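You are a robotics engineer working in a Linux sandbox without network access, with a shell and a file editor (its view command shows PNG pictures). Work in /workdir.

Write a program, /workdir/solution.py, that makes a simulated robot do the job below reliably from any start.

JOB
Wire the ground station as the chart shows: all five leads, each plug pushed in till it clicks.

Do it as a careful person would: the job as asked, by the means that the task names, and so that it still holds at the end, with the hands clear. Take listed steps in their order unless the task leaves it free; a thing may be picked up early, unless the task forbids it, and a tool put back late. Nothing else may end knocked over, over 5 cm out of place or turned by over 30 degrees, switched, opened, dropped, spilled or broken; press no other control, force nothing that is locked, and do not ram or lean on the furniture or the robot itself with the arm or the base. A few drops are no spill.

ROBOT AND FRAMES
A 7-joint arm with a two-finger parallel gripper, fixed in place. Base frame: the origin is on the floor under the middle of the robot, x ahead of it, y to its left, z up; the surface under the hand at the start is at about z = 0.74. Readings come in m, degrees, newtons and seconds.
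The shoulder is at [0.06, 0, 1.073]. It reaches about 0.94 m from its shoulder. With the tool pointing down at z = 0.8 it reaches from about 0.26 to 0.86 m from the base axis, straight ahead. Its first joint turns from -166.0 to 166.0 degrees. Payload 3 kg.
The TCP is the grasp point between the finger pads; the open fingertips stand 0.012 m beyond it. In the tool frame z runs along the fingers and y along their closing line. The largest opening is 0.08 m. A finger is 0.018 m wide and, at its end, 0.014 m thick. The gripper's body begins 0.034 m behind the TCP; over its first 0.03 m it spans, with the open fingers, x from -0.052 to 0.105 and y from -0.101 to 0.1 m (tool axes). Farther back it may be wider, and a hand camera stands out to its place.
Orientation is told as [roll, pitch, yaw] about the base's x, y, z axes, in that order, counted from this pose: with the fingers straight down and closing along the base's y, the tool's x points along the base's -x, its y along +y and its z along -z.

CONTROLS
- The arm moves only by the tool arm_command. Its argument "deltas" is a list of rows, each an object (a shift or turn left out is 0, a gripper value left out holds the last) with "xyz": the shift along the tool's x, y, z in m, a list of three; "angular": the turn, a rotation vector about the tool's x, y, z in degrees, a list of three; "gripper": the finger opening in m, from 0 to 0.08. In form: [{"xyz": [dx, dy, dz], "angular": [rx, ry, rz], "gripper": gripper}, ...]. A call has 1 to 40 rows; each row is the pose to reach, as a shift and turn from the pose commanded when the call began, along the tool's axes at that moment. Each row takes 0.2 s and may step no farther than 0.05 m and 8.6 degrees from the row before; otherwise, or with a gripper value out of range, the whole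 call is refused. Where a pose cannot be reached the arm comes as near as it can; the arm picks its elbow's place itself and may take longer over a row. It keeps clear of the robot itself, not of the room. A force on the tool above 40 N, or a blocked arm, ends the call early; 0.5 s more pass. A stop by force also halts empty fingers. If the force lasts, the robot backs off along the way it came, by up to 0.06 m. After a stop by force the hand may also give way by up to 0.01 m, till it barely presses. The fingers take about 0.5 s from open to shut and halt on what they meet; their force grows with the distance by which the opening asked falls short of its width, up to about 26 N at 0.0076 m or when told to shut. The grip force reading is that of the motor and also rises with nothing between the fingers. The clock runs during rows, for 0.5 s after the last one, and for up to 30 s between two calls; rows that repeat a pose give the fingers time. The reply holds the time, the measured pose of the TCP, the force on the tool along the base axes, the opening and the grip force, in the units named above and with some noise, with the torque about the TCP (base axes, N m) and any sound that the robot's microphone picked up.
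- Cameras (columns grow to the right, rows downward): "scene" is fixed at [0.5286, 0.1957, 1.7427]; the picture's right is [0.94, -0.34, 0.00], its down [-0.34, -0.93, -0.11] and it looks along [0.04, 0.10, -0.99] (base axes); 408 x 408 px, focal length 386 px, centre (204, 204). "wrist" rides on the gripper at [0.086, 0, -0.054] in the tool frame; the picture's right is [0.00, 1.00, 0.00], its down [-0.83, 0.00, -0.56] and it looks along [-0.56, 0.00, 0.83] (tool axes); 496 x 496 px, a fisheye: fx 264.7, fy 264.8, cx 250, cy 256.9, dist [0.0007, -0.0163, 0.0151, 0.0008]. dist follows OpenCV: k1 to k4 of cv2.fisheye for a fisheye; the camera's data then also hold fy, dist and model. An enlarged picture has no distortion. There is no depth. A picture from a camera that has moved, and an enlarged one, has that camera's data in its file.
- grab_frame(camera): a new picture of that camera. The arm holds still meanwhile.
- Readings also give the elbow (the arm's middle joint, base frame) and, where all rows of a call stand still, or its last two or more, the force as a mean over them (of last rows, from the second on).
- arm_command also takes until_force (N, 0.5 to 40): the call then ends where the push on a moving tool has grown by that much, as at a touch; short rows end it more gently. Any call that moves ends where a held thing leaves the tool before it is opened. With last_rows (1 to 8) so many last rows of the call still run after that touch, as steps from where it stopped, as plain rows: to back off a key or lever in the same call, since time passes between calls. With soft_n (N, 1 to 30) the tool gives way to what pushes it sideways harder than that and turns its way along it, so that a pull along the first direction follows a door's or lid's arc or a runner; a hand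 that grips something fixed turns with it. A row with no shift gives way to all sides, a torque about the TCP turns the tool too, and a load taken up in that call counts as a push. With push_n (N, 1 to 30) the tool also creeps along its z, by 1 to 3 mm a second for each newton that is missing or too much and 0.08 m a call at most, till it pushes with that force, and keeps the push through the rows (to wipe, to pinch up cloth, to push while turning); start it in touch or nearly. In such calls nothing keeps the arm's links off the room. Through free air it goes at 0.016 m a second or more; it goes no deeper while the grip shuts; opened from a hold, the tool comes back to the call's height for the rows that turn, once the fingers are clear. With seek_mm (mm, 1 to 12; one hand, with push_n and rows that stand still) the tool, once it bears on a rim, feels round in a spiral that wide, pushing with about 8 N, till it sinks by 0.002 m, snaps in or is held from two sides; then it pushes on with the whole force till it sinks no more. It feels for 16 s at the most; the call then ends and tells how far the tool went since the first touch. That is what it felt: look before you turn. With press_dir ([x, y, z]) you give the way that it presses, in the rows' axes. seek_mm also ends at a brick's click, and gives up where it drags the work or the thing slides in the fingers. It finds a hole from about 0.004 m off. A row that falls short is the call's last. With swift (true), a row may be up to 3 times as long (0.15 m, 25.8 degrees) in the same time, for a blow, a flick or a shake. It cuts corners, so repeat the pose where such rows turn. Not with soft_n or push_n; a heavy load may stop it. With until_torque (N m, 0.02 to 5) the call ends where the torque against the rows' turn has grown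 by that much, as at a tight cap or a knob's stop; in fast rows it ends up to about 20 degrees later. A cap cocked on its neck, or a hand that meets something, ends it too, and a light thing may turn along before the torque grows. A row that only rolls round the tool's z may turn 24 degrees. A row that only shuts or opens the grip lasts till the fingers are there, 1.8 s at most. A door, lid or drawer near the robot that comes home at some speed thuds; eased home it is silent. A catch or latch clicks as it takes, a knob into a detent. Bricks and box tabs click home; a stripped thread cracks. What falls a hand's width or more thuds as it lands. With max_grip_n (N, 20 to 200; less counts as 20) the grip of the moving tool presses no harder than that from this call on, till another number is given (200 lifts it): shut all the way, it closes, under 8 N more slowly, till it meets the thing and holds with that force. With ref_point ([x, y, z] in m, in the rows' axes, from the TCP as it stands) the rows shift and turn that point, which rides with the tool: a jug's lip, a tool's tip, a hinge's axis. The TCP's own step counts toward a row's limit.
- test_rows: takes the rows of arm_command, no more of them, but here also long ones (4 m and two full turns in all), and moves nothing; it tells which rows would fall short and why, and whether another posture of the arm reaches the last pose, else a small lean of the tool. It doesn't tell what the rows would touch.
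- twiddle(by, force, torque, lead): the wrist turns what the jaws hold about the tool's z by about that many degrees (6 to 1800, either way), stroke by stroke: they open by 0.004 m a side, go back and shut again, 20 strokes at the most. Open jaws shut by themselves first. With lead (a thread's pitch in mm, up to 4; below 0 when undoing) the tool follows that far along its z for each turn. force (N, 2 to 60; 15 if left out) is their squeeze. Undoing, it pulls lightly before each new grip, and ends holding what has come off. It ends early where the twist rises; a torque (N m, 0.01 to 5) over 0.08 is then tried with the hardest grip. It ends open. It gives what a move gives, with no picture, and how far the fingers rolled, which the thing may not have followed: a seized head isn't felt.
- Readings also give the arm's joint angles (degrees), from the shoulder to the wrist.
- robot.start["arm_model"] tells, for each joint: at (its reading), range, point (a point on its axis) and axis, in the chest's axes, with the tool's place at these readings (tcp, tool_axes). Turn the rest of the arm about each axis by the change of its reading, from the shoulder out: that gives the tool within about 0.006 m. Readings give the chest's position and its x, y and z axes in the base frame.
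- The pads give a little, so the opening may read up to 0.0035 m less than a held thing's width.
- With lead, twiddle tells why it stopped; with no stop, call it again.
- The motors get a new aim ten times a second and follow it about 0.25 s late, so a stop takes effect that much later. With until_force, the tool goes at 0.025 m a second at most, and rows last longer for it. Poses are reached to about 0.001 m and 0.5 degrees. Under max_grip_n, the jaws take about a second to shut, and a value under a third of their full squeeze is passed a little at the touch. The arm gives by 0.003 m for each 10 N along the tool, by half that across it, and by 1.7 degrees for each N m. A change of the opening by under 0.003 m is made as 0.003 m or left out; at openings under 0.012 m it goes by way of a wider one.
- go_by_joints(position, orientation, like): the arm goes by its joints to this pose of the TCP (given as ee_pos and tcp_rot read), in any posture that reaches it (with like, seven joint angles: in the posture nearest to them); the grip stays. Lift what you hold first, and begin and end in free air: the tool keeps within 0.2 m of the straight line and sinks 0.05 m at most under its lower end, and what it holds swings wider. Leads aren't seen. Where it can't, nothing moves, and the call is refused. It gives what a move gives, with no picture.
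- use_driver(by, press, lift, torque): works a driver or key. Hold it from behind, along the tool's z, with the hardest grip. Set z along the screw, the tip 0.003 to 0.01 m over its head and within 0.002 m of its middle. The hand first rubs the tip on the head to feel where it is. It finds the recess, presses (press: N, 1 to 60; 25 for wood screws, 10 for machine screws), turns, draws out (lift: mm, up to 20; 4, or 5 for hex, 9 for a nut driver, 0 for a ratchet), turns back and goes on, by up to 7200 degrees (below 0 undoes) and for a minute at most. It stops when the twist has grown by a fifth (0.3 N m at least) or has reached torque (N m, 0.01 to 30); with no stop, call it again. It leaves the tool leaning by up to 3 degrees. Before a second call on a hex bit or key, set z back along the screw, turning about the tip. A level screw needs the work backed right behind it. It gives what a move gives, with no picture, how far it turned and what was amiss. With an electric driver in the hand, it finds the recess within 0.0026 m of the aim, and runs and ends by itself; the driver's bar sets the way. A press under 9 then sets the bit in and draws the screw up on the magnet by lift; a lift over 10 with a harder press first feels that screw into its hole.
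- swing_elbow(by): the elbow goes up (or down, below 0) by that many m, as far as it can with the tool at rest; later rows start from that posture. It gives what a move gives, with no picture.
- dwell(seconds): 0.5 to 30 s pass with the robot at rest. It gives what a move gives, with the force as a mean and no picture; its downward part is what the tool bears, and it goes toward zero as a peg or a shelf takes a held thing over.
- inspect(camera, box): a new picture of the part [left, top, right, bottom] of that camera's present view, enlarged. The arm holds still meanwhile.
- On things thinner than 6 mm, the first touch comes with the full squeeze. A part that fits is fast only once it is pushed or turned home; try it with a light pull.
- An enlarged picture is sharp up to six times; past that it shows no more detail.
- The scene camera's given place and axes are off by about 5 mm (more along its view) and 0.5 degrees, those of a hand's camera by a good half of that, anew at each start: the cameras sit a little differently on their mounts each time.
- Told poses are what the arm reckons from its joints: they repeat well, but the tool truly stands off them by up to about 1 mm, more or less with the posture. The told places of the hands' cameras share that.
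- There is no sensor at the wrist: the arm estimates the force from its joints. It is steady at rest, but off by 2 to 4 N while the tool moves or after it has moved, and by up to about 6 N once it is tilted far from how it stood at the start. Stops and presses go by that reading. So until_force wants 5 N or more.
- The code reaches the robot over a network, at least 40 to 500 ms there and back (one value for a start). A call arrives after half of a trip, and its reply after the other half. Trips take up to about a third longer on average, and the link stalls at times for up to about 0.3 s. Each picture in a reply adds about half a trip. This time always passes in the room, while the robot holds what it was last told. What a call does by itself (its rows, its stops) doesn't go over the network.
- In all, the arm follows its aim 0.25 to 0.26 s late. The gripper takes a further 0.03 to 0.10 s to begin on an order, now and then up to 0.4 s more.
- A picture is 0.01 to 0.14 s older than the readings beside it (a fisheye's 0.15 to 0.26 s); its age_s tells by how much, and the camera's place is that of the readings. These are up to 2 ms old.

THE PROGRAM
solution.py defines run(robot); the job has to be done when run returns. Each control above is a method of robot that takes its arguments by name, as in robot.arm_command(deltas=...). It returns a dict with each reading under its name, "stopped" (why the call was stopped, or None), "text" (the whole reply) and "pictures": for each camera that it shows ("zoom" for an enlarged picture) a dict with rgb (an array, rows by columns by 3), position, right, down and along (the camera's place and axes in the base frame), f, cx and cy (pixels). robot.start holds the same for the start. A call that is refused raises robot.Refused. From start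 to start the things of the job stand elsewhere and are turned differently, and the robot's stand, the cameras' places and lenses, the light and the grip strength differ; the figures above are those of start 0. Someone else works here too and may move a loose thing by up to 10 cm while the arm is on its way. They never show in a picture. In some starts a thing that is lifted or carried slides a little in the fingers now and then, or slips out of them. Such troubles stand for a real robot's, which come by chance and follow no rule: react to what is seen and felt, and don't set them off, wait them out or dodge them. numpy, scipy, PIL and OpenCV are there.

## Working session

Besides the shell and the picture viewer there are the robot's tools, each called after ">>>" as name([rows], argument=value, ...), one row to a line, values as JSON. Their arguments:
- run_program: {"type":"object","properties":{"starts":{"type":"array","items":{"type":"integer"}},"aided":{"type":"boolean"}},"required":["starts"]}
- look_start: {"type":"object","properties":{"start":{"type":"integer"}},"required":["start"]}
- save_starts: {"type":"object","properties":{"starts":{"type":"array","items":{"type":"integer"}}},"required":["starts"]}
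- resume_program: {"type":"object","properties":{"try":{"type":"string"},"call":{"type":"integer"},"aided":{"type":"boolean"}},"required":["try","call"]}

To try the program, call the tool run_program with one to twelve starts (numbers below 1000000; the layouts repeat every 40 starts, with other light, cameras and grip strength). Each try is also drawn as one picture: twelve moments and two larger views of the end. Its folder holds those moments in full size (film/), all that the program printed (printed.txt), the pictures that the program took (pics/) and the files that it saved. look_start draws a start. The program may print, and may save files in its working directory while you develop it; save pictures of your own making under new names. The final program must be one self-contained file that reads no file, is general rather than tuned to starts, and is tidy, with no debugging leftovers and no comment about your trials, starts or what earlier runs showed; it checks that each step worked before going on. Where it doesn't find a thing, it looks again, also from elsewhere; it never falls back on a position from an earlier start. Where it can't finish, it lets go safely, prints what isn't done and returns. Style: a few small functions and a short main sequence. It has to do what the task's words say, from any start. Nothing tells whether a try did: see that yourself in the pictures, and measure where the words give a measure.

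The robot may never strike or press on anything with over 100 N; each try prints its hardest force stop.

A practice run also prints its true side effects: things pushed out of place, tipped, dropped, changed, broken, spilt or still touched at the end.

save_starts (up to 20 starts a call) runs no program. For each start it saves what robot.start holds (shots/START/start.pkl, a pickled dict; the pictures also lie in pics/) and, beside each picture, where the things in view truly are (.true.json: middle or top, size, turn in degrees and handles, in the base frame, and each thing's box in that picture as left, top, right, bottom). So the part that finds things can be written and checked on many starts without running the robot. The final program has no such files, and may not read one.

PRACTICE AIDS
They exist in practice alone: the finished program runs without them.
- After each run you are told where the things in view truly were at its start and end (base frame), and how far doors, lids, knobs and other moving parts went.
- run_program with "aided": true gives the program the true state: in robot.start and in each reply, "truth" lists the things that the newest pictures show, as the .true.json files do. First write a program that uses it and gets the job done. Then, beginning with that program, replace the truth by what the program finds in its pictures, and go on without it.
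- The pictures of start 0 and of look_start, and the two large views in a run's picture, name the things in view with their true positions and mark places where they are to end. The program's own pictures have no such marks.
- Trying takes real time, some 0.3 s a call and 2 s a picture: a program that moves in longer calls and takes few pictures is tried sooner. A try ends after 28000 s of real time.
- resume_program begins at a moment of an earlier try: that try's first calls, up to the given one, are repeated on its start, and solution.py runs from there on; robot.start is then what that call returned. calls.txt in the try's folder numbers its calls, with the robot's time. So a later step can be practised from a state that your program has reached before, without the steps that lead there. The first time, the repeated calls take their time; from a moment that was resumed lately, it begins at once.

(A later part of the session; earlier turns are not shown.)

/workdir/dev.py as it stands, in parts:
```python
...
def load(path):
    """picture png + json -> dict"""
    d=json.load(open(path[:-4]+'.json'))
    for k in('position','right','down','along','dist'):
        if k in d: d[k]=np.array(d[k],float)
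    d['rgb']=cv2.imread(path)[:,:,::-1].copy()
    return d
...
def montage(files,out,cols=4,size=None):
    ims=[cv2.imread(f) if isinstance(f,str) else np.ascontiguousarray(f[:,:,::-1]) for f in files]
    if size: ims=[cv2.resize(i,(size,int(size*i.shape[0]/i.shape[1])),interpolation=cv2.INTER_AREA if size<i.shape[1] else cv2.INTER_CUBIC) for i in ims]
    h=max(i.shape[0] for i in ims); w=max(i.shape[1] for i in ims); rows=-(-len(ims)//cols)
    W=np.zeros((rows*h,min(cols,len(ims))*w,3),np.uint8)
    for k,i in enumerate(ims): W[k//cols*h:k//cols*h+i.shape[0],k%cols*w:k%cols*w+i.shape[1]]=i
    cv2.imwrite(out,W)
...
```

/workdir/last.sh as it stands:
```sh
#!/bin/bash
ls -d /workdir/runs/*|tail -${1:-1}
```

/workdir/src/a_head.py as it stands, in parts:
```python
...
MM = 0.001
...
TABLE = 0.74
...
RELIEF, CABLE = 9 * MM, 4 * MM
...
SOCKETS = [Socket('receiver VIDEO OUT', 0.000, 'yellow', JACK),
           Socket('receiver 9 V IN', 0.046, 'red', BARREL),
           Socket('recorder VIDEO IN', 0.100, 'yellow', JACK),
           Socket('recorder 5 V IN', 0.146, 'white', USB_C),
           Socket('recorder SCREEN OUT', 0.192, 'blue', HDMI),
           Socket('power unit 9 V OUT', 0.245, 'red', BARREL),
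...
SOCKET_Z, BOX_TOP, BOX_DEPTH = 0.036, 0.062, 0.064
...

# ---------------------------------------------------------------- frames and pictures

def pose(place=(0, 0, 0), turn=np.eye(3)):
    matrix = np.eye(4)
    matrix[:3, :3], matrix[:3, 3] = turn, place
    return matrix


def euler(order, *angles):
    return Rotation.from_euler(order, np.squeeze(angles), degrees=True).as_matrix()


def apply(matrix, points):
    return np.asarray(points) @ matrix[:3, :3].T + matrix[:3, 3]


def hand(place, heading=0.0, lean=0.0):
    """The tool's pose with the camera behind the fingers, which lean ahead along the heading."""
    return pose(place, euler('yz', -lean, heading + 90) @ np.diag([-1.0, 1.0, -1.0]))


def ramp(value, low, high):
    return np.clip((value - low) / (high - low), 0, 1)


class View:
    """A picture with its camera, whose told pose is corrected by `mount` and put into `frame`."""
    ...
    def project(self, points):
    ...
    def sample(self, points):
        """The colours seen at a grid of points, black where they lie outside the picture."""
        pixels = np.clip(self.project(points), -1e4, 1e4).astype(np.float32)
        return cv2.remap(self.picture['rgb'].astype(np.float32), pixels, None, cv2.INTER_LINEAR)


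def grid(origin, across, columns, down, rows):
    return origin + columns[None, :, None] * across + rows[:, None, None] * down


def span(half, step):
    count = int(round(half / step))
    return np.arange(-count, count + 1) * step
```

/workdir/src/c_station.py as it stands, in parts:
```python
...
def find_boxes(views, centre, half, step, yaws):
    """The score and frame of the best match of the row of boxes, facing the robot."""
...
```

```bash
cd /workdir && df -h . | tail -1 && cat > src/b_arm.py <<'E'

# ---------------------------------------------------------------- the arm

def heading_of(tool):
    """The tool's heading, counted within the range that the wrist can turn through."""
    return (np.degrees(np.arctan2(-tool[1, 1], -tool[0, 1])) + 150) % 360 - 150


def between(start, end, step):
    """Poses from start to end, no farther apart than `step` and than a row may turn."""
    swing = heading_of(end) - heading_of(start)
    tilt = Rotation.from_matrix(start[:3, :3].T @ euler('z', -swing) @ end[:3, :3]).as_rotvec()
    shift = end[:3, 3] - start[:3, 3]
    turn = abs(swing) + np.degrees(np.linalg.norm(tilt))
    count = max(1, int(np.ceil(max(np.linalg.norm(shift) / step, turn / 8) - 1e-6)))
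    return [pose(start[:3, 3] + part * shift, euler('z', part * swing) @ start[:3, :3]
                 @ Rotation.from_rotvec(part * tilt).as_matrix())
            for part in np.arange(1, count + 1) / count]


def shifted(tool, by):
    return pose(by) @ tool


class Arm:
    """Moves the tool and takes wrist pictures, in the frame of the station."""

    def __init__(self, robot):
        self.robot, self.reading = robot, robot.start
        self.frame, self.mount = np.eye(4), np.eye(4)
        self.command = self.measured
        self.lens = robot.start['pictures']['wrist']
        self.camera = np.linalg.inv(self.command) @ View(self.lens).camera
        self.heard = []

    @property
    def measured(self):
        turn = euler('xyz', self.reading['tcp_rot']) @ np.diag([-1.0, 1.0, -1.0])
        return np.linalg.inv(self.frame) @ pose(self.reading['ee_pos'], turn)

    @property
    def gap(self):
        return self.reading['finger_gap']

    def set_frame(self, frame):
        self.command = np.linalg.inv(frame) @ self.frame @ self.command
        self.frame = frame

    def send(self, path, grip=None, **options):
        """One call along the path; tells whether it ran to its end."""
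        steps = [np.linalg.inv(self.command) @ point for point in path]
        rows = [{'xyz': step[:3, 3].tolist(),
                 'angular': Rotation.from_matrix(step[:3, :3]).as_rotvec(degrees=True).tolist()}
                for step in steps]
        if grip is not None:
            rows = [dict(row, gripper=float(grip)) for row in rows]
        self.reading = self.robot.arm_command(deltas=rows, **options)
        self.heard += [line for line in self.reading['text'].splitlines() if line.startswith('heard')]
        self.command = self.measured if self.reading['stopped'] else path[-1]
        return not self.reading['stopped']

    def move(self, *targets, step=0.03, rest=0, **options):
        """Goes through the targets and stays for `rest` rows; tells whether nothing stopped it."""
        path = [self.command]
        for target in targets:
            path += between(path[-1], target, step)
        path = path[1:] + [path[-1]] * rest
        return all(self.send(path[first:first + 20], **options) for first in range(0, len(path), 20))

    def trim(self, target, within=0.3 * MM):
        """Takes out what the tool's measured place is still off the target."""
        for _ in range(3):
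            error = target[:3, 3] - self.measured[:3, 3]
            if not within < np.linalg.norm(error) < 5 * MM:
                break
            self.move(shifted(self.command, error), rest=1)

    def view(self, picture):
        return View(picture, self.frame, self.mount)

    def look(self, points):
        """An enlarged wrist picture of the given points."""
        camera = self.frame @ self.measured @ self.camera
        lens = dict(self.lens, position=camera[:3, 3], right=camera[:3, 0], down=camera[:3, 1],
                    along=camera[:3, 2])
        pixels = self.view(lens).project(np.reshape(points, (-1, 3)))
        size = np.array(lens['rgb'].shape[1::-1]) - 1
        half = np.clip(np.ptp(pixels, axis=0).max() / 2, 42, size.min() // 2)
        middle = np.clip((pixels.min(0) + pixels.max(0)) / 2, half, size - half)
        box = [int(value) for value in (*(middle - half), *(middle + half))]
        return self.view(self.robot.inspect(camera='wrist', box=box)['pictures']['zoom'])


def corners(centre, half):
    return np.asarray(centre) + (np.indices((2, 2, 2)).reshape(3, -1).T * 2 - 1) * half

E
cat > src/d_survey.py <<'E'

def mouth(socket):
    return np.array([socket.x, 0, SOCKET_Z])


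def bezel_match(view, socket, reach, step):
    """How well the socket's white bezel fits at each shift within `reach` on the boxes' front."""
    width, height = socket.kind.bezel
    across, down = span(width / 2 + 2 * MM, step)[None], span(height / 2 + 2 * MM, step)[:, None]
    outside = (np.hypot(across, down) - width / 2 if socket.kind.round
               else np.maximum(abs(across) - width / 2, abs(down) - height / 2))
    bezel = ramp(outside, 0.3 * MM, -0.3 * MM) * ramp(outside, -3.6 * MM, -2.8 * MM)
    front = view.sample(grid(mouth(socket), X, span(across.max() + reach, step),
                             Z, span(down.max() + reach, step)))
    return cv2.matchTemplate(front.min(2), bezel.astype(np.float32), cv2.TM_CCOEFF_NORMED)


def peak(score, step):
    """Where a map of shifts peaks, between its cells, as a shift on the boxes' front."""
    row, column = np.clip(np.unravel_index(score.argmax(), score.shape), 1, len(score) - 2)
    fine = [0.5 * (a - c) / min(a - 2 * b + c, -1e-6)
            for a, b, c in (score[row, column - 1:column + 2], score[row - 1:row + 2, column])]
    across, up = (np.array([column, row]) + np.clip(fine, -1, 1) - len(score) // 2) * step
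    return across * X + up * Z


def sight_sockets(view, sockets, reach):
    """(socket, picture, pixel) for each of the sockets whose bezel shows clearly."""
    shift = peak(sum(np.maximum(bezel_match(view, socket, reach, 0.5 * MM), 0) ** 2
                     for socket in sockets), 0.5 * MM)
    near = View(view.picture, np.linalg.inv(pose(-shift) @ view.camera
                                            @ np.linalg.inv(View(view.picture).camera)))
    scores = [(socket, bezel_match(near, socket, 4 * MM, 0.2 * MM)) for socket in sockets]
    return [(socket, view.picture, near.project(mouth(socket) + peak(score, 0.2 * MM)))
            for socket, score in scores if score.max() > 0.78]


def adjust(arm, sightings):
    """Fits the station's frame and the camera's mount to the sightings; gives the misfit."""
    def unpack(x):
        frame = arm.frame @ pose(x[:3] * MM, euler('z', x[3]))
        return frame, pose(x[4:7] * MM, Rotation.from_rotvec(x[7:], degrees=True).as_matrix())

    def misfit(x):
        frame, mount = unpack(x)
        errors = []
        for socket, picture, pixel in sightings:
            view = View(picture, frame, mount)
            scale = np.linalg.norm(mouth(socket) - view.eye) / picture['f'] / MM
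            errors += list((view.project(mouth(socket)) - pixel) * scale)
        known = [(frame[2, 3] - TABLE) / MM, x[3] / 5, *(x[:2] / 30), *(x[4:7] / 4), *(x[7:] / 0.4)]
        return np.array(errors + [0.2 * value for value in known])

    fit = least_squares(misfit, np.zeros(10), loss='soft_l1', f_scale=0.4, diff_step=None)
    frame, arm.mount = unpack(fit.x)
    arm.set_frame(frame)
    return np.sqrt(np.mean(fit.fun[:2 * len(sightings)] ** 2)) * MM


def survey(arm):
    """Looks at the sockets from several sides, to fix their places and the camera's mount."""
    arm.move(hand((0.225, -0.12, 0.24)), rest=2, grip=0.08)
    whole = View(arm.robot.grab_frame(camera='wrist')['pictures']['wrist'])
    yaw = np.degrees(np.arctan2(arm.frame[1, 0], arm.frame[0, 0]))
    score, frame = find_boxes([whole], apply(arm.frame, (0.228, 0, 0)), 0.36, 0.004,
                              yaw + np.arange(-12, 13))
    if score < 1.3:
        return False
    arm.set_frame(frame)
    sightings = []
    for x, heading, lean in [(0.225, 0, 25), (0.06, 0, 25), (0.06, 25, 0), (0.06, -25, 0),
                             (0.19, 25, 0), (0.27, -25, 0), (0.39, 0, 25), (0.39, 25, 5),
                             (0.39, -25, 5)]:
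        place = (x, 0, 0.09 + 0.001 * lean) - 0.055 * euler('z', heading) @ Y
        arm.move(hand(place, heading, lean), rest=2)
        sockets = [socket for socket in SOCKETS if abs(socket.x - x) < 0.09]
        view = arm.look([corners(mouth(socket), (0.015, 0, 0.015)) for socket in sockets])
        sightings += sight_sockets(view, sockets, 0.008 if len(sightings) > 4 else 0.02)
        error = adjust(arm, sightings) if sightings else np.inf
    return len(sightings) >= 16 and error < 0.5 * MM


def find_station(arm):
    """Sets the arm's frame to the station's; looks again from higher up and round about."""
    robot, start = arm.robot, arm.measured
    views = [View(picture) for picture in robot.start['pictures'].values()]
    for swing in (0, -40, 40, None):
        score, frame = max((find_boxes(some, (0.2, 0), 0.95, 0.008, range(-180, 180, 4))
                            for some in (views, views[:1], views[1:])), key=lambda found: found[0])
        if score > 1.0:
            arm.set_frame(frame)
            if survey(arm):
                return True
        if swing is not None:
            lookout = pose(0.08 * Z, euler('z', swing)) @ start
            arm.move(shifted(arm.command, 0.1 * Z), np.linalg.inv(arm.frame) @ lookout, rest=2)
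            views = [View(robot.grab_frame(camera=name)['pictures'][name])
                     for name in ('scene', 'wrist')]
    return False

E
cat > src/dbg.py <<'E'

# ---- development only
import pickle, time
LOG=[]; _look=Arm.look; _send=Arm.send; _adjust=adjust; _sight=sight_sockets
def _truth(arm,T):
    out=[]
    for t in T or []:
        if 'plug' in t['name']:
            yaw=np.degrees(np.arctan2(arm.frame[1,0],arm.frame[0,0]))
            out.append(dict(colour=t['name'].split()[0],c=apply(np.linalg.inv(arm.frame),t['centre']),heading=(t['yaw']-yaw+180)%360-180,tilt=t['tilt'],size=t['size']))
    return out
class Spy:
    def __init__(s,robot): s._r=robot; s.start=robot.start; s.Refused=robot.Refused; s.n=0; s.truth=None; s.arm=None
    def __getattr__(s,name):
        def call(**kw):
            r=getattr(s._r,name)(**kw); s.n+=1
            if r.get('pictures'): s.truth=r.get('truth')
            return r
        return call
def look(arm,points):
    import sys
    v=_look(arm,points)
    LOG.append(dict(n=arm.robot.n,tag=sys._getframe(1).f_code.co_name,frame=arm.frame.copy(),mount=arm.mount.copy(),tool=arm.measured,gap=arm.gap,truth=_truth(arm,arm.robot.truth),note=dict(NOTE)))
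    return v
NOTE={}
Arm.look=look
def send(arm,path,grip=None,**o):
    ok=_send(arm,path,grip,**o)
    st=arm.reading['stopped']
    if st and 'as much as was asked' not in st: print('   !! call',arm.robot.n,st[:150],arm.reading['wrist_force'])
    elif ok and np.linalg.norm(arm.measured[:3,3]-path[-1][:3,3])>0.009: print('   !! short',arm.robot.n,arm.measured[:3,3]-path[-1][:3,3],arm.reading['text'].splitlines()[-1][:150])
    return ok
Arm.send=send
def adjust(arm,s):
    e=_adjust(arm,s); NOTE['cal']=(len(s),e); return e
def dump():
    pickle.dump(LOG,open('log.pkl','wb'))
np.set_printoptions(suppress=True,precision=4,legacy='1.25')
E
cat > src/aided1.py <<'E'
def scan(arm):
    T={}
    for x in (0.03,0.225,0.42):
        arm.move(hand((x,-0.10,0.19),0,-25),rest=2)
        arm.look(corners((x,-0.14,0),(0.13,0.14,0)))
        for t in LOG[-1]['truth']: T[(t['colour'],*(t['c']*500).round())]=t
    return list(T.values())
def run(robot):
    robot=Spy(robot); arm=Arm(robot); t0=time.time()
    try: main(arm)
    finally: dump(); print('real',round(time.time()-t0))
def main(arm):
    ok=find_station(arm)
    print('station',ok,NOTE['cal'][0],'%.2f'%(NOTE['cal'][1]*1e3),'z %.1f'%((arm.frame[2,3]-TABLE)*1e3),'yaw %.2f'%np.degrees(np.arctan2(arm.frame[1,0],arm.frame[0,0])),'mount',(arm.mount[:3,3]*1e3).round(1),Rotation.from_matrix(arm.mount[:3,:3]).as_rotvec(degrees=True).round(2))
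    LEAN=12
    for i in (0,2,9,7,3,6,1,5,4,8):
        s=SOCKETS[i]; k=s.kind; NOTE['socket']=i
        T=[t for t in scan(arm) if t['colour']==s.colour and abs(t['size'][0]-k.width)<0.0015 and t['c'][2]<0.025]
        if not T: print(i,'none'); continue
        t=min(T,key=lambda t:abs(t['c'][0]-s.x)); h=t['heading']; flip=abs(h)>100
        if flip: h=(h+360)%360-180
        d=euler('z',h)@Y; L=k.body+k.nose+RELIEF
        body=t['c']+d*(L/2-k.nose-k.body/2)
        need=max(0.102*abs(np.sin(np.radians(h)))+0.014*np.cos(np.radians(h)),0.02)
        msg='%d %s x %4d y %4d h %4d%s tilt %d'%(i,s.colour[:3],body[0]*1e3,body[1]*1e3,h,' FLIP' if flip else '',t['tilt'])
        if -body[1]<need+0.002 and -0.1<body[0]<0.55: print(msg,'TOO NEAR'); continue
        g=body*(1,1,0)-0.001*d
        arm.move(hand(g+0.13*Z,h,LEAN),hand(g+0.075*Z,h,LEAN),grip=k.width+0.012,rest=2)
        NOTE['stage']='pre'; arm.look(corners(body,(0.035,0.035,0)))
        arm.move(hand(g+0.03*Z,h,LEAN)); arm.trim(hand(g+0.03*Z,h,LEAN),0.001)
        ok=arm.move(shifted(arm.command,-0.0175*Z),step=0.002,until_force=8)
        zt=arm.measured[2,3]; ft=arm.reading['wrist_force'][2]
        arm.move(arm.command,grip=0); inhand=apply(np.linalg.inv(arm.measured),body*(1,1,0)+k.height/2*Z)
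        msg+=' | z %.1f%s f %.0f gap %+.1f grip %.0f'%(zt*1e3,'' if ok else 'S',ft,(arm.gap-k.width)*1e3,arm.reading['finger_force'])
        R=hand((0,0,0),0,LEAN); off=apply(R,inhand*(1,0,1))+(k.body/2+k.nose)*Y
        goal=hand(mouth(s)-off,0,LEAN)
        arm.move(shifted(arm.command,0.06*Z),shifted(goal,(0,-0.05,0.03)),rest=2,step=0.02)
        NOTE['stage']='hand'; arm.look(corners(apply(arm.measured,inhand),(0.02,0.028,0.008)))
        arm.move(shifted(goal,(0,-0.02,0.015)),shifted(goal,(0,-0.004,0)),step=0.01); arm.trim(shifted(goal,(0,-0.004,0)))
        NOTE['stage']='near'; arm.look(corners(mouth(s),(0.02,0.02,0.012)))
        arm.heard=[]
        ok=arm.move(shifted(arm.command,(0.004+k.nose+0.005)*Y),step=0.0015,until_force=21)
        e=(arm.measured[:3,3]-goal[:3,3])*1e3
        print(msg,'|',arm.heard,'' if ok else 'S','depth %+.1f x %.1f z %.1f'%(e[1]-k.nose*1e3,e[0],e[2]))
        if ok: arm.move(shifted(arm.command,(arm.measured[1,3]-arm.command[1,3])*Y))
        arm.move(arm.command,grip=k.width+0.014)
        arm.move(shifted(arm.command,0.045*Z),rest=2)
        NOTE['stage']='after'; arm.look(corners(mouth(s)-0.015*Y,(0.025,0.03,0.012)))
        arm.move(shifted(arm.command,0.05*Z-0.04*Y))
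    scan(arm)
E
cat src/a_head.py src/b_arm.py src/c_station.py src/d_survey.py src/dbg.py src/aided1.py > solution.py; python3 -c "
import solution as s, numpy as np
for h in (-140,0,30,200): print(s.heading_of(s.hand((0,0,0),h,12)))"
```

```text
/dev/vda        252G  1.6G   80G   2% /
-140.0
0.0
30.0
200.0
```

>>> run_program(starts=[25], aided=true)

```text
start 25: the program ran to its end; ended at 326 s after 229 calls; force stops 2, the hardest at 40 N; side effects: none; picture: runs/013_start25/film.png
truly, at the start (base frame, m): yellow lead middle [0.321, 0.559, 0.742]; yellow lead plug middle [0.377, 0.641, 0.745], turned -48.0 degrees; yellow lead plug middle [0.409, 0.606, 0.745], turned -48.0 degrees; red lead middle [0.397, 0.488, 0.742]; red lead plug middle [0.493, 0.556, 0.745], turned -67.0 degrees; red lead plug middle [0.512, 0.512, 0.745], turned -67.0 degrees; white lead middle [0.534, 0.394, 0.742]; white lead plug middle [0.554, 0.494, 0.744], turned -25.0 degrees; white lead plug middle [0.597, 0.473, 0.744], turned -25.0 degrees; blue lead middle [0.621, 0.31, 0.742]; blue lead plug middle [0.657, 0.422, 0.745], turned -29.0 degrees; blue lead plug middle [0.699, 0.398, 0.745], turned -29.0 degrees; black lead middle [0.669, 0.258, 0.742]; black lead plug middle [0.716, 0.344, 0.745], turned -43.0 degrees; black lead plug middle [0.752, 0.311, 0.745], turned -43.0 degrees
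truly, at the end (base frame, m): yellow lead middle [0.368, 0.601, 0.742]; yellow lead plug middle [0.446, 0.664, 0.745], turned -65.0 degrees; yellow lead plug middle [0.466, 0.618, 0.745], turned -65.0 degrees; red lead middle [0.478, 0.51, 0.756]; red lead plug middle [0.48, 0.653, 0.776], turned -45.0 degrees; red lead plug middle [0.621, 0.512, 0.776], turned -45.0 degrees; white lead middle [0.487, 0.491, 0.751]; white lead plug middle [0.551, 0.583, 0.775], turned -48.0 degrees; white lead plug middle [0.596, 0.483, 0.744], turned -77.0 degrees; blue lead middle [0.552, 0.408, 0.746]; blue lead plug middle [0.572, 0.544, 0.746], turned -30.0 degrees; blue lead plug middle [0.696, 0.404, 0.745], turned -75.0 degrees; black lead middle [0.637, 0.412, 0.762]; black lead plug middle [0.765, 0.368, 0.776], turned -49.0 degrees; black lead plug middle [0.565, 0.543, 0.758], turned -168.0 degrees; lithium cell middle [0.99, 0.12, 0.779], turned 135.0 degrees
station True 29 0.12 z -0.4 yaw -44.98 mount [ 0.2  0.7 -6.8] [-0.08  0.09  0.05]
0 yel x  -17 y  -96 h   -3 tilt 90 | z 14.6 f 6 gap -1.5 grip 40 | [] S depth -8.0 x 0.1 z -0.7
   !! call 54 stopped in row 5: the held thing left the tool; the commanded pose is now the measured one [-0.9, 0.5, 0.3]
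2 yel x   57 y  -53 h  -16 tilt 90 | z 14.6S f 0 gap -1.5 grip 40 | []  depth +3.8 x 0.2 z 1.0
   !! call 77 stopped in row 1: the force on the tool passed its limit at 40 N (the readings are from after the stop); the commanded pose is now the measured one [-1.2, 1.5, 1.1]
9 bla x  432 y  -65 h    1 tilt 90 | z 14.4 f 6 gap -1.5 grip 40 | ['heard: snap']  depth -0.1 x 1.0 z 0.2
7 bla x  495 y  -35 h   -3 tilt 90 | z 14.2 f 5 gap -1.5 grip 40 | ['heard: snap'] S depth -0.5 x 1.1 z 0.1
3 whi x  211 y  -72 h   19 tilt 90 | z 14.2 f 6 gap -1.0 grip 40 | ['heard: snap'] S depth -0.3 x 0.8 z 0.2
6 whi x  249 y  -53 h  -27 tilt 90 TOO NEAR
1 red x  124 y  -73 h  -22 tilt 90 | z 18.3S f 2 gap -1.8 grip 40 | ['heard: snap']  depth -0.4 x 1.2 z -0.5
5 red x  171 y  -87 h  -34 tilt 90 | z 14.4S f 3 gap -1.3 grip 40 | ['heard: snap']  depth +0.2 x 0.9 z -0.4
   !! call 205 stopped in row 1: the force on the tool passed its limit at 40 N (the readings are from after the stop); the commanded pose is now the measured one [-0.9, 1.1, -0.6]
4 blu x  335 y  -51 h   15 tilt 90 | z 14.3 f 5 gap -1.0 grip 40 | [] S depth -7.4 x -0.4 z -0.4
8 blu x  375 y  -36 h  -30 tilt 90 TOO NEAR
real 334
```

```bash
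cd /workdir && ls src && cat >> dev.py <<'E'
import importlib.util,os
def lib(*names):
    g={}
    for n in names: exec(compile(open(f'/workdir/src/{n}.py').read(),n,'exec'),g)
    return g
def runlog(run):
    d=glob.glob(f'/workdir/runs/{int(run):03d}_*')[0] if str(run).isdigit() else run
    L=pickle.load(open(d+'/log.pkl','rb'))
    for l in L: l['file']=f"{d}/pics/{l['n']:03d}_zoom.png"; l['run']=os.path.basename(d)
    return L
E
python3 -c "
from dev import *
L=runlog(13)
for st in ('pre','hand','near','after'): print(st,[l['n'] for l in L if l['tag']=='main' and l['note']['stage']==st])
M=[l for l in L if l['tag']=='main']
ims=[load(l['file'])['rgb'][::-1,::-1] for st in ('hand','near') for l in M if l['note']['stage']==st and l['note']['socket'] in (0,2,9,3,4)]
montage(ims,'tmp/m.png',5,300)"; sed -n '70,80p;200,206p' runs/013_start25/calls.txt
```

```text
a_head.py
aided1.py
b_arm.py
c_station.py
d_survey.py
dbg.py
pre [28, 49, 74, 98, 121, 151, 176, 201]
hand [34, 55, 79, 103, 127, 157, 182, 207]
near [36, 60, 84, 108, 132, 162, 187, 212]
after [40, 65, 89, 112, 136, 167, 192, 216]
70 104.7 s inspect
71 107.2 s arm_command
72 107.4 s inspect
73 110.0 s arm_command
74 110.3 s inspect
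75 111.4 s arm_command
76 113.9 s arm_command
77 114.9 s arm_command
78 116.8 s arm_command
79 116.9 s inspect
80 119.2 s arm_command
200 287.4 s arm_command
201 287.6 s inspect
202 288.8 s arm_command
203 289.8 s arm_command
204 292.3 s arm_command
205 293.3 s arm_command
206 296.6 s arm_commandTraceback (most recent call last):
  File "<string>", line 6, in <module>
    ims=[load(l['file'])['rgb'][::-1,::-1] for st in ('hand','near') for l in M if l['note']['stage']==st and l['note']['socket'] in (0,2,9,3,4)]
         ~~~~^^^^^^^^^^^
  File "/workdir/dev.py", line 4, in load
    d=json.load(open(path[:-4]+'.json'))
                ~~~~^^^^^^^^^^^^^^^^^^^
FileNotFoundError: [Errno 2] No such file or directory: '/workdir/runs/013_start25/pics/034_zoom.json'
```

View /workdir/tmp/m.png

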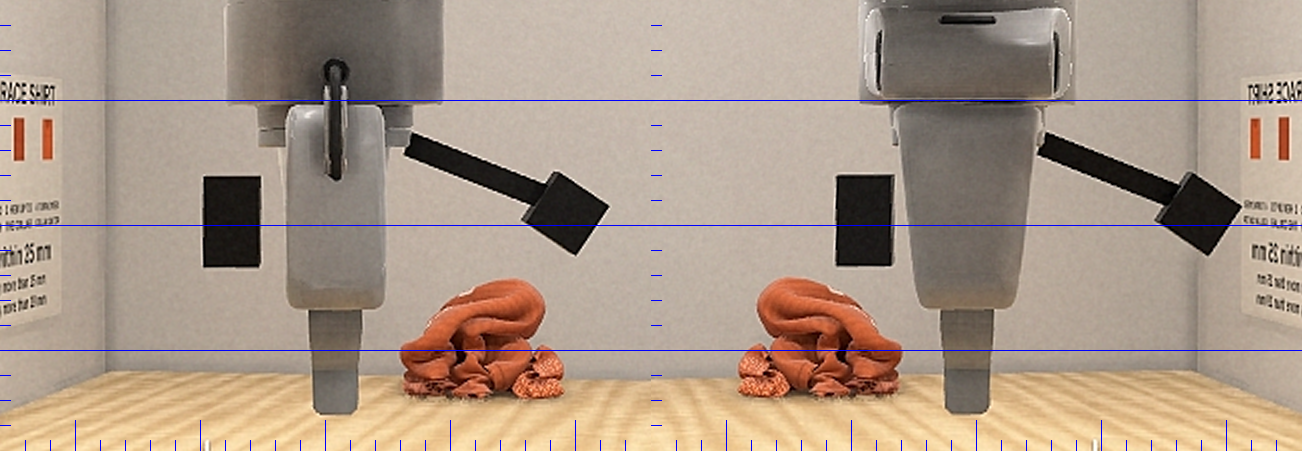

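```bash
cd /workdir && ls runs/013_start25/pics | grep png | tr '\n' ' '; echo; grep -E 'inspect|grab' runs/013_start25/calls.txt | cut -d' ' -f1 | tr '\n' ' '; ls runs/013_start25/film
```

```text
000_scene.png 000_wrist.png 003_wrist.png 005_zoom.png 008_zoom.png 010_zoom.png 013_zoom.png 015_zoom.png 018_zoom.png 020_zoom.png 023_zoom.png 025_zoom.png 028_zoom.png 030_zoom.png 033_zoom.png 035_zoom.png 043_zoom.png 045_zoom.png 050_zoom.png 054_zoom.png 056_zoom.png 059_zoom.png 061_zoom.png 069_zoom.png 075_zoom.png 081_zoom.png 085_zoom.png 087_zoom.png 090_zoom.png 092_zoom.png 098_zoom.png 104_zoom.png 110_zoom.png 114_zoom.png 116_zoom.png 118_zoom.png 121_zoom.png 127_zoom.png 132_zoom.png 137_zoom.png 140_zoom.png 143_zoom.png 145_zoom.png 147_zoom.png 154_zoom.png 159_zoom.png 164_zoom.png 167_zoom.png 169_zoom.png 172_zoom.png 174_zoom.png 176_zoom.png 178_zoom.png 181_zoom.png 187_zoom.png 193_zoom.png 198_zoom.png 202_zoom.png 204_zoom.png 206_zoom.png 208_zoom.png 215_zoom.png 220_zoom.png 226_zoom.png 229_zoom.png 231_zoom.png 233_zoom.png 235_zoom.png 242_zoom.png 247_zoom.png 252_zoom.png 255_zoom.png 257_zoom.png 259_zoom.png 261_zoom.png 264_zoom.png 266_zoom.png 
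2 4 6 8 10 12 14 16 18 20 22 24 26 28 34 36 40 43 45 47 49 55 60 65 68 70 72 74 79 84 89 92 94 96 98 103 108 112 115 117 119 121 127 132 136 139 141 143 145 147 149 151 157 162 167 170 172 174 176 182 187 192 195 197 199 201 207 212 216 219 221 223 225 227 229 00_0s.png
01_20s.png
02_43s.png
03_61s.png
04_84s.png
05_102s.png
06_127s.png
07_152s.png
08_195s.png
09_232s.png
10_288s.png
11_326s.png
```

```bash
cd /workdir && python3 - <<'E'
s=open('dev.py').read()
s=s.replace("""    for l in L: l['file']=f"{d}/pics/{l['n']:03d}_zoom.png"; l['run']=os.path.basename(d)""","""    F=sorted(glob.glob(d+'/pics/*_zoom.png'),key=lambda f:int(os.path.basename(f).split('_')[0]))
    for l,f in zip(L,F[len(F)-len(L):]): l['file']=f; l['run']=os.path.basename(d)""")
open('dev.py','w').write(s)
E
python3 -c "
from dev import *
L=runlog(13)
M=[l for l in L if l['tag']=='main']
ims=[load(l['file'])['rgb'][::-1,::-1] for st in ('pre','hand','near') for l in M if l['note']['stage']==st and l['note']['socket'] in (0,2,9,3,4)]
montage(ims,'tmp/m.png',5,280)
for l in M:
    if l['note']['stage']=='near':
        t=min(l['truth'],key=lambda t:np.linalg.norm(t['c']-l['tool'][:3,3])) if l['truth'] else None
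        print(l['note']['socket'],l['tool'][:3,3].round(4),l['gap'],t and (t['colour'],t['c'].round(4),round(t['heading']),t['tilt']))
"
```

```text
0 [ 0.0001 -0.0311  0.0457] 0.008 ('yellow', array([-0.0006, -0.0284,  0.0324]), 1, 104)
2 [ 0.1001 -0.0317  0.0462] 0.0 ('yellow', array([ 0.0616, -0.0483,  0.0054]), -20, 90)
9 [ 0.4504 -0.0284  0.0456] 0.0095 ('black', array([ 0.4505, -0.0272,  0.0374]), 0, 90)
7 [ 0.3372 -0.028   0.0446] 0.0095 ('black', array([ 0.3367, -0.0265,  0.0364]), 0, 90)
3 [ 0.1455 -0.0207  0.0467] 0.012 ('white', array([ 0.145 , -0.0228,  0.0364]), 0, 90)
1 [ 0.0462 -0.0281  0.0497] 0.0092 ('red', array([ 0.046 , -0.027 ,  0.0364]), 0, 89)
5 [ 0.2446 -0.0291  0.0451] 0.0097 ('red', array([ 0.244 , -0.0271,  0.0374]), -1, 91)
4 [ 0.1915 -0.0283  0.045 ] 0.02 ('blue', array([ 0.191 , -0.0278,  0.0364]), 1, 90)
```

View /workdir/tmp/m.png

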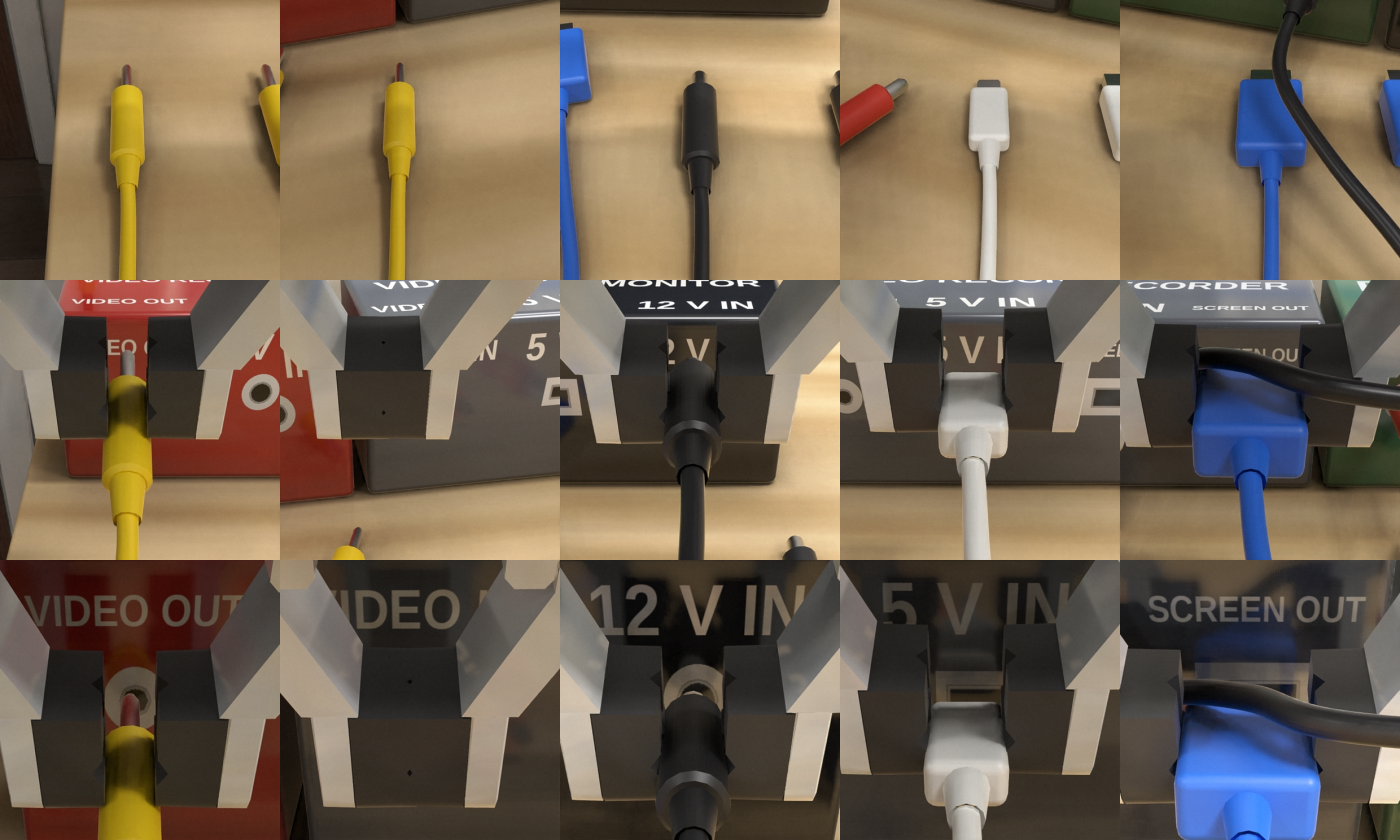

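```bash
cd /workdir && cat > src/test2.py <<'E'
def near(arm,colour,p):
    r=arm.robot.grab_frame(camera='wrist')
    T=[t for t in _truth(arm,r['truth']) if t['colour']==colour]
    return min(T,key=lambda t:np.linalg.norm(t['c']-p))
def run(robot):
    robot=Spy(robot); arm=Arm(robot)
    arm.set_frame(pose((0.4586,0.5545,0.74),euler('z',-45)))
    for x in (0.3,0.33,0.36,0.39,0.42,0.45,0.48,0.51,0.54,0.57):
        t=np.linalg.inv(arm.command)@hand((x,-0.018,0.043))
        r=robot.test_rows(deltas=[{'xyz':t[:3,3].tolist(),'angular':Rotation.from_matrix(t[:3,:3]).as_rotvec(degrees=True).tolist()}])
        p=apply(arm.frame,(x,-0.018,0.043)); 
        if x>0.44: print('%.3f'%np.hypot(p[0]-0.06,p[1]),r['text'][:110].replace('\n',' '))
    arm.move(hand((0.1,-0.1,0.15)))
    for colour,p,k in (('yellow',(0.04,-0.087,0),JACK),('yellow',(0,-0.1,0),JACK),('red',(0.15,-0.07,0),BARREL),('white',(0.19,-0.06,0),USB_C)):
      p=np.array(p)
      for lean,above,staged in ((0,-1,0),(0,0.7,0),(0,2,1),(7,-1,1),(12,-1,1),(12,0.7,0),(18,-1,1)):
        t=near(arm,colour,p); p=t['c']; h=t['heading']; h=h if abs(h)<100 else (h+360)%360-180
        d=euler('z',h)@Y; L=k.body+k.nose+RELIEF
        g=(t['c']+d*(L/2-k.nose-k.body/2-0.001))*(1,1,0)
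        z0=12*np.cos(np.radians(lean))+9*np.sin(np.radians(lean))+0.3
        arm.move(hand(g+0.07*Z,h,lean),hand(g+0.028*Z,h,lean),grip=k.width+0.012); arm.trim(hand(g+0.028*Z,h,lean),0.0005)
        ok=arm.move(shifted(arm.command,((z0+above)/1e3-0.028)*Z),step=0.002)
        zt=arm.measured[2,3]; ft=arm.reading['wrist_force'][2]
        if staged: arm.move(arm.command,grip=k.width+0.002)
        arm.move(arm.command,grip=0); z2=arm.measured[2,3]; f2=arm.reading['wrist_force'][2]; at=arm.command
        arm.move(shifted(at,0.06*Z),shifted(at,(0,-0.02,0.06)),shifted(at,0.06*Z),step=0.02)
        t=near(arm,colour,arm.measured[:3,3]); e=apply(np.linalg.inv(arm.measured),t['c'])*1e3
        print(colour,lean,above,staged,'z %.1f f %.0f -> z %.1f f %.0f gap %+.1f grip %.0f'%(zt*1e3,ft,z2*1e3,f2,(arm.gap-k.width)*1e3,arm.reading['finger_force']),'inhand',e.round(1),'tilt',t['tilt'])
        arm.move(shifted(at,0.004*Z),step=0.02); arm.move(arm.command,grip=k.width+0.012); arm.move(shifted(at,0.08*Z))
E
cat > build.sh <<'E'
#!/bin/bash
cd /workdir/src; cat "${@/%/.py}" > ../solution.py; cd ..; python3 -c "import solution"
E
chmod +x build.sh; ./build.sh a_head b_arm c_station d_survey dbg test2
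```

```text
(no output)
```

>>> run_program(starts=[0], aided=true)

```text
start 0: the program ran to its end; ended at 344 s after 332 calls; force stops 2, the hardest at 40 N; side effects: none; picture: runs/014_start0/film.png
truly, at the start (base frame, m): yellow lead middle [0.363, 0.388, 0.742]; yellow lead plug middle [0.383, 0.485, 0.745], turned -25.0 degrees; yellow lead plug middle [0.426, 0.465, 0.745], turned -25.0 degrees; red lead middle [0.412, 0.339, 0.742]; red lead plug middle [0.488, 0.431, 0.745], turned -51.0 degrees; red lead plug middle [0.514, 0.392, 0.745], turned -52.0 degrees; white lead middle [0.477, 0.303, 0.742]; white lead plug middle [0.551, 0.374, 0.744], turned -59.0 degrees; white lead plug middle [0.573, 0.331, 0.744], turned -61.0 degrees; blue lead middle [0.577, 0.18, 0.742]; blue lead plug middle [0.63, 0.285, 0.745], turned -38.0 degrees; blue lead plug middle [0.667, 0.255, 0.745], turned -38.0 degrees; black lead middle [0.644, 0.098, 0.742]; black lead plug middle [0.64, 0.195, 0.745], turned -11.0 degrees; black lead plug middle [0.687, 0.186, 0.745], turned -11.0 degrees
truly, at the end (base frame, m): yellow lead middle [0.353, 0.394, 0.742]; yellow lead plug middle [0.38, 0.487, 0.745], turned -32.0 degrees; yellow lead plug middle [0.424, 0.467, 0.745], turned -31.0 degrees; red lead middle [0.42, 0.331, 0.742]; red lead plug middle [0.487, 0.43, 0.746], turned -45.0 degrees; red lead plug middle [0.513, 0.398, 0.745], turned -43.0 degrees; white lead middle [0.473, 0.311, 0.744]; white lead plug middle [0.545, 0.384, 0.744], turned -58.0 degrees; white lead plug middle [0.574, 0.332, 0.744], turned -62.0 degrees; blue lead middle [0.577, 0.18, 0.742]; blue lead plug middle [0.63, 0.285, 0.745], turned -38.0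 degrees; blue lead plug middle [0.667, 0.255, 0.745], turned -38.0 degrees; black lead middle [0.644, 0.098, 0.742]; black lead plug middle [0.64, 0.195, 0.745], turned -11.0 degrees; black lead plug middle [0.687, 0.186, 0.745], turned -11.0 degrees; wiring chart middle [0.789, 0.58, 0.888], turned -36.0 degrees
1] tilt 91
yellow 12 0.7 0 z 15.1 f 3 -> z 15.2 f 4 gap -1.2 grip 26 inhand [-0.5  0.1 10.3] tilt 91
yellow 18 -1 1 z 14.5 f 4 -> z 14.5 f 5 gap -1.2 grip 26 inhand [ 0.3 -0.4 10.3] tilt 90
   !! call 95 stopped in row 1: the force on the tool passed its limit at 40 N (the readings are from after the stop); the commanded pose is now the measured one [0.1, -1.5, 2.1]
yellow 0 -1 0 z 12.3 f 4 -> z 12.5 f 2 gap +0.5 grip 0 inhand [-3.6  0.3 67.4] tilt 90
yellow 0 0.7 0 z 13.2 f 2 -> z 13.1 f 2 gap -1.2 grip 27 inhand [-3.8 -0.2  7.9] tilt 90
yellow 0 2 1 z 14.2 f 2 -> z 14.2 f 2 gap -1.5 grip 26 inhand [-3.  -0.5  8.4] tilt 90
yellow 7 -1 1 z 13.3 f 6 -> z 13.3 f 7 gap -1.2 grip 26 inhand [-3.  -0.1  8.3] tilt 90
yellow 12 -1 1 z 14.0 f 5 -> z 14.2 f 4 gap -1.2 grip 26 inhand [-0.9 -0.8  8.7] tilt 90
yellow 12 0.7 0 z 15.0 f 4 -> z 15.0 f 4 gap -1.5 grip 26 inhand [-1.  -0.2 10. ] tilt 91
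yellow 18 -1 1 z 14.5 f 4 -> z 14.5 f 5 gap -1.2 grip 26 inhand [-0.  -0.5  9.8] tilt 91
red 0 -1 0 z 12.3 f 4 -> z 12.3 f 6 gap -1.1 grip 26 inhand [0.  0.3 6.8] tilt 90
red 0 0.7 0 z 13.0 f 3 -> z 13.0 f 3 gap -1.1 grip 26 inhand [-0.5 -0.5  7.6] tilt 90
red 0 2 1 z 13.7 f 3 -> z 13.8 f 4 gap -1.1 grip 26 inhand [-0.3  0.2  8.1] tilt 90
red 7 -1 1 z 13.3 f 6 -> z 13.3 f 6 gap -1.1 grip 26 inhand [-0.9 -0.4  8.5] tilt 90
red 12 -1 1 z 14.0 f 5 -> z 14.0 f 5 gap -1.1 grip 26 inhand [ 1.3 -0.5  7.6] tilt 90
red 12 0.7 0 z 15.5 f 4 -> z 15.4 f 4 gap -1.5 grip 26 inhand [ 2.  -0.6 11.9] tilt 104
red 18 -1 1 z 14.3 f 6 -> z 14.3 f 7 gap -1.1 grip 26 inhand [ 1.5 -0.2  8.8] tilt 90
white 0 -1 0 z 12.3 f 5 -> z 12.3 f 6 gap -0.8 grip 26 inhand [ 1.1 -0.6  8.6] tilt 90
white 0 0.7 0 z 12.8 f 4 -> z 12.8 f 4 gap -0.8 grip 25 inhand [-0.3  0.1  8.5] tilt 89
   !! call 284 stopped in row 5: the held thing left the tool; the commanded pose is now the measured one [0.4, -1.3, 2.9]
white 0 2 1 z 14.5 f 4 -> z 14.5 f 4 gap -13.0 grip 19 inhand [-9.9 12.3 70.3] tilt 90
white 7 -1 1 z 13.4 f 6 -> z 13.4 f 7 gap -0.8 grip 26 inhand [2.2 0.3 9.2] tilt 90
white 12 -1 1 z 13.9 f 4 -> z 13.9 f 5 gap -0.8 grip 26 inhand [ 1.8  0.1 10. ] tilt 90
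white 12 0.7 0 z 15.4 f 4 -> z 14.6 f 4 gap -0.8 grip 26 inhand [ 3.5 -0.4 10.1] tilt 91
   !! call 325 stopped in row 8: the force on the tool passed its limit at 40 N (the readings are from after the stop); the commanded pose is now the measured one [-0.3, -1.5, 2.3]
white 18 -1 1 z 14.7 f 2 -> z 14.7 f 2 gap -0.8 grip 26 inhand [ 4.3 -0.2  9.9] tilt 90
```

```bash
cd /workdir && head -12 $(./last.sh)/printed.txt
```

```text
0.739 every row is in reach
0.753 every row is in reach
0.768 every row is in reach
0.784 every row is in reach
0.801 every row is in reach
yellow 0 -1 0 z 12.3 f 6 -> z 12.3 f 5 gap -1.2 grip 26 inhand [-3.7 -0.5  7.3] tilt 90
yellow 0 0.7 0 z 13.2 f 2 -> z 13.2 f 2 gap -1.2 grip 26 inhand [-3.4  0.1  8.3] tilt 90
yellow 0 2 1 z 14.0 f 3 -> z 14.0 f 3 gap -1.2 grip 26 inhand [-2.5 -0.2  9.5] tilt 90
yellow 7 -1 1 z 13.5 f 4 -> z 13.2 f 3 gap -1.2 grip 26 inhand [-1.3 -0.4  8.6] tilt 90
yellow 12 -1 1 z 14.1 f 5 -> z 14.1 f 6 gap -1.2 grip 26 inhand [-2.2  0.2  9.1] tilt 91
yellow 12 0.7 0 z 15.1 f 3 -> z 15.2 f 4 gap -1.2 grip 26 inhand [-0.5  0.1 10.3] tilt 91
yellow 18 -1 1 z 14.5 f 4 -> z 14.5 f 5 gap -1.2 grip 26 inhand [ 0.3 -0.4 10.3] tilt 90
```

```bash
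cd /workdir && cat > src/aided1.py <<'E'
def block(x,y,z,step=0.004):
    return np.stack(np.meshgrid(*[np.linspace(a,b,max(1,int(np.ceil((b-a)/step))+1)) for a,b in (x,y,z)]),-1).reshape(-1,3)
BODY=np.vstack([block((-.021,.021),(-.102,.102),(-.034,-.034)),block((-.052,-.029),(-.017,.017),(-.046,-.046)),block((.075,.109),(-.013,.013),(-.051,-.051)),block((-.009,.009),(-.028,.028),(.012,.012))])
def clear(tool):
    p=apply(tool,BODY)
    return not ((p[:,0]>-0.028)&(p[:,0]<0.484)&(p[:,1]>-0.003)&(p[:,2]<BOX_TOP+0.0015)).any()
def reach_lean(arm,p):
    q=apply(arm.frame,p); return max(0,(np.hypot(q[0]-0.06,q[1])-0.782)/0.0032)
def scan(arm):
    T={}
    xs=[0.02,0.155,0.29,0.42]
    for x in (xs if arm.command[0,3]<0.22 else xs[::-1]):
        arm.move(hand((x,-0.07,0.195),0,-15),rest=1,step=0.045,grip=0.06)
        arm.look([(x-0.17,-0.14,0),(x+0.17,-0.14,0),(x,-0.31,0),(x,0.03,0)])
        for t in LOG[-1]['truth']: T[(t['colour'],*(t['c']*500).round())]=t
    NOTE['scan']=NOTE.get('scan',0)+1
    return list(T.values())
def run(robot):
    robot=Spy(robot); arm=Arm(robot); t0=time.time()
    try: main(arm)
    finally: dump(); print('real',round(time.time()-t0))
def main(arm):
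    ok=find_station(arm)
    print('station',ok,NOTE['cal'][0],'%.2f'%(NOTE['cal'][1]*1e3),'z %.1f'%((arm.frame[2,3]-TABLE)*1e3),'yaw %.2f'%np.degrees(np.arctan2(arm.frame[1,0],arm.frame[0,0])),'mount',(arm.mount[:3,3]*1e3).round(1),Rotation.from_matrix(arm.mount[:3,:3]).as_rotvec(degrees=True).round(2))
    NOTE['done']=()
    for i in (0,9,8,1,3,6,4,7,5,2):
        s=SOCKETS[i]; k=s.kind; NOTE['socket']=i
        T=[t for t in scan(arm) if t['colour']==s.colour and abs(t['size'][0]-k.width)<0.0015 and t['c'][2]<0.025]
        if not T: print(i,'none'); continue
        t=min(T,key=lambda t:abs(t['c'][0]-s.x)); h=t['heading']; flip=abs(h)>100
        if flip: h=(h+360)%360-180
        d=euler('z',h)@Y; L=k.body+k.nose+RELIEF
        body=t['c']+d*(L/2-k.nose-k.body/2)
        msg='%d %s x %4d y %4d h %4d%s t %d'%(i,s.colour[:3],body[0]*1e3,body[1]*1e3,h,' FLIP' if flip else '',t['tilt'])
        g=body*(1,1,0)-0.001*d
        l0=max(reach_lean(arm,g),reach_lean(arm,(s.x,-0.016,0)))
        zz=lambda l:0.012*np.cos(np.radians(l))+0.009*np.sin(np.radians(l))+0.0006
        C=[(abs(m)/10+l/4,h+m,l) for m in range(-40,41,5) for l in (l0,max(l0,6),max(l0,11),18) if clear(hand(g+zz(l)*Z,h+m,l))]
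        if not C: print(msg,'TOO NEAR'); continue
        _,th,LEAN=min(C); msg+=' mis %d lean %d'%(th-h,LEAN)
        op=k.width+0.012+0.03*abs(np.sin(np.radians(th-h)))
        arm.move(hand(g+0.07*Z,th,LEAN),grip=op,rest=1,step=0.04)
        NOTE['stage']='pre'; arm.look(corners(body,(0.04,0.04,0)))
        arm.move(hand(g+0.028*Z,th,LEAN)); arm.trim(hand(g+0.028*Z,th,LEAN),0.0007)
        ok=arm.move(shifted(arm.command,(zz(LEAN)-0.028)*Z),step=0.002,until_force=9)
        zt=arm.measured[2,3]; ft=arm.reading['wrist_force'][2]
        arm.move(arm.command,grip=0) or arm.move(arm.command,grip=0)
        inhand=apply(np.linalg.inv(arm.measured),body*(1,1,0)+k.height/2*Z)
        msg+=' | z %+.1f%s f %.0f gap %+.1f grip %.0f'%((zt-zz(LEAN))*1e3,'' if ok else 'S',ft,(arm.gap-k.width)*1e3,arm.reading['finger_force'])
        R=hand((0,0,0),0,LEAN); off=apply(R,inhand*(1,0,1))+(k.body/2+k.nose)*Y
        goal=hand(mouth(s)-off,0,LEAN)
        arm.move(shifted(arm.command,0.05*Z),hand((s.x,-0.10,0.063),0,LEAN-10),rest=1,step=0.02)
        NOTE['stage']='hand'; NOTE['inhand']=inhand; NOTE['lean']=LEAN; arm.look(corners(apply(arm.measured,inhand),(0.02,0.028,0.008)))
        tt=[t for t in LOG[-1]['truth'] if t['colour']==s.colour and np.linalg.norm(t['c']-arm.measured[:3,3])<0.03]
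        if tt: msg+=' slip %s %d'%(((apply(np.linalg.inv(arm.measured),tt[0]['c'])-inhand)*1e3-(L/2-k.nose-k.body/2)*1e3*X).round().astype(int),tt[0]['tilt']-100)
        arm.move(shifted(goal,(0,-0.025,0.017)),shifted(goal,(0,-0.004,0)),step=0.015); arm.trim(shifted(goal,(0,-0.004,0)))
        NOTE['stage']='near'; arm.look(corners(mouth(s),(0.02,0.02,0.012)))
        arm.heard=[]
        ok=arm.move(shifted(arm.command,(0.004+k.nose+0.005)*Y),step=0.0015,until_force=21)
        e=(arm.measured[:3,3]-goal[:3,3])*1e3
        print(msg,'|','SNAP' if 'snap' in str(arm.heard) else 'fail','' if ok else 'S','d %+.1f x %.1f z %.1f'%(e[1]-k.nose*1e3,e[0],e[2]))
        if 'snap' in str(arm.heard): NOTE['done']+=(i,)
        if ok: arm.move(shifted(arm.command,(arm.measured[1,3]-arm.command[1,3])*Y))
        arm.move(arm.command,grip=k.width+0.014)
        arm.move(shifted(arm.command,0.045*Z),rest=1)
        NOTE['stage']='after'; arm.look(corners(mouth(s)-0.015*Y,(0.025,0.03,0.012)))
    scan(arm)
E
./build.sh a_head b_arm c_station d_survey dbg aided1
```

```text
(no output)
```

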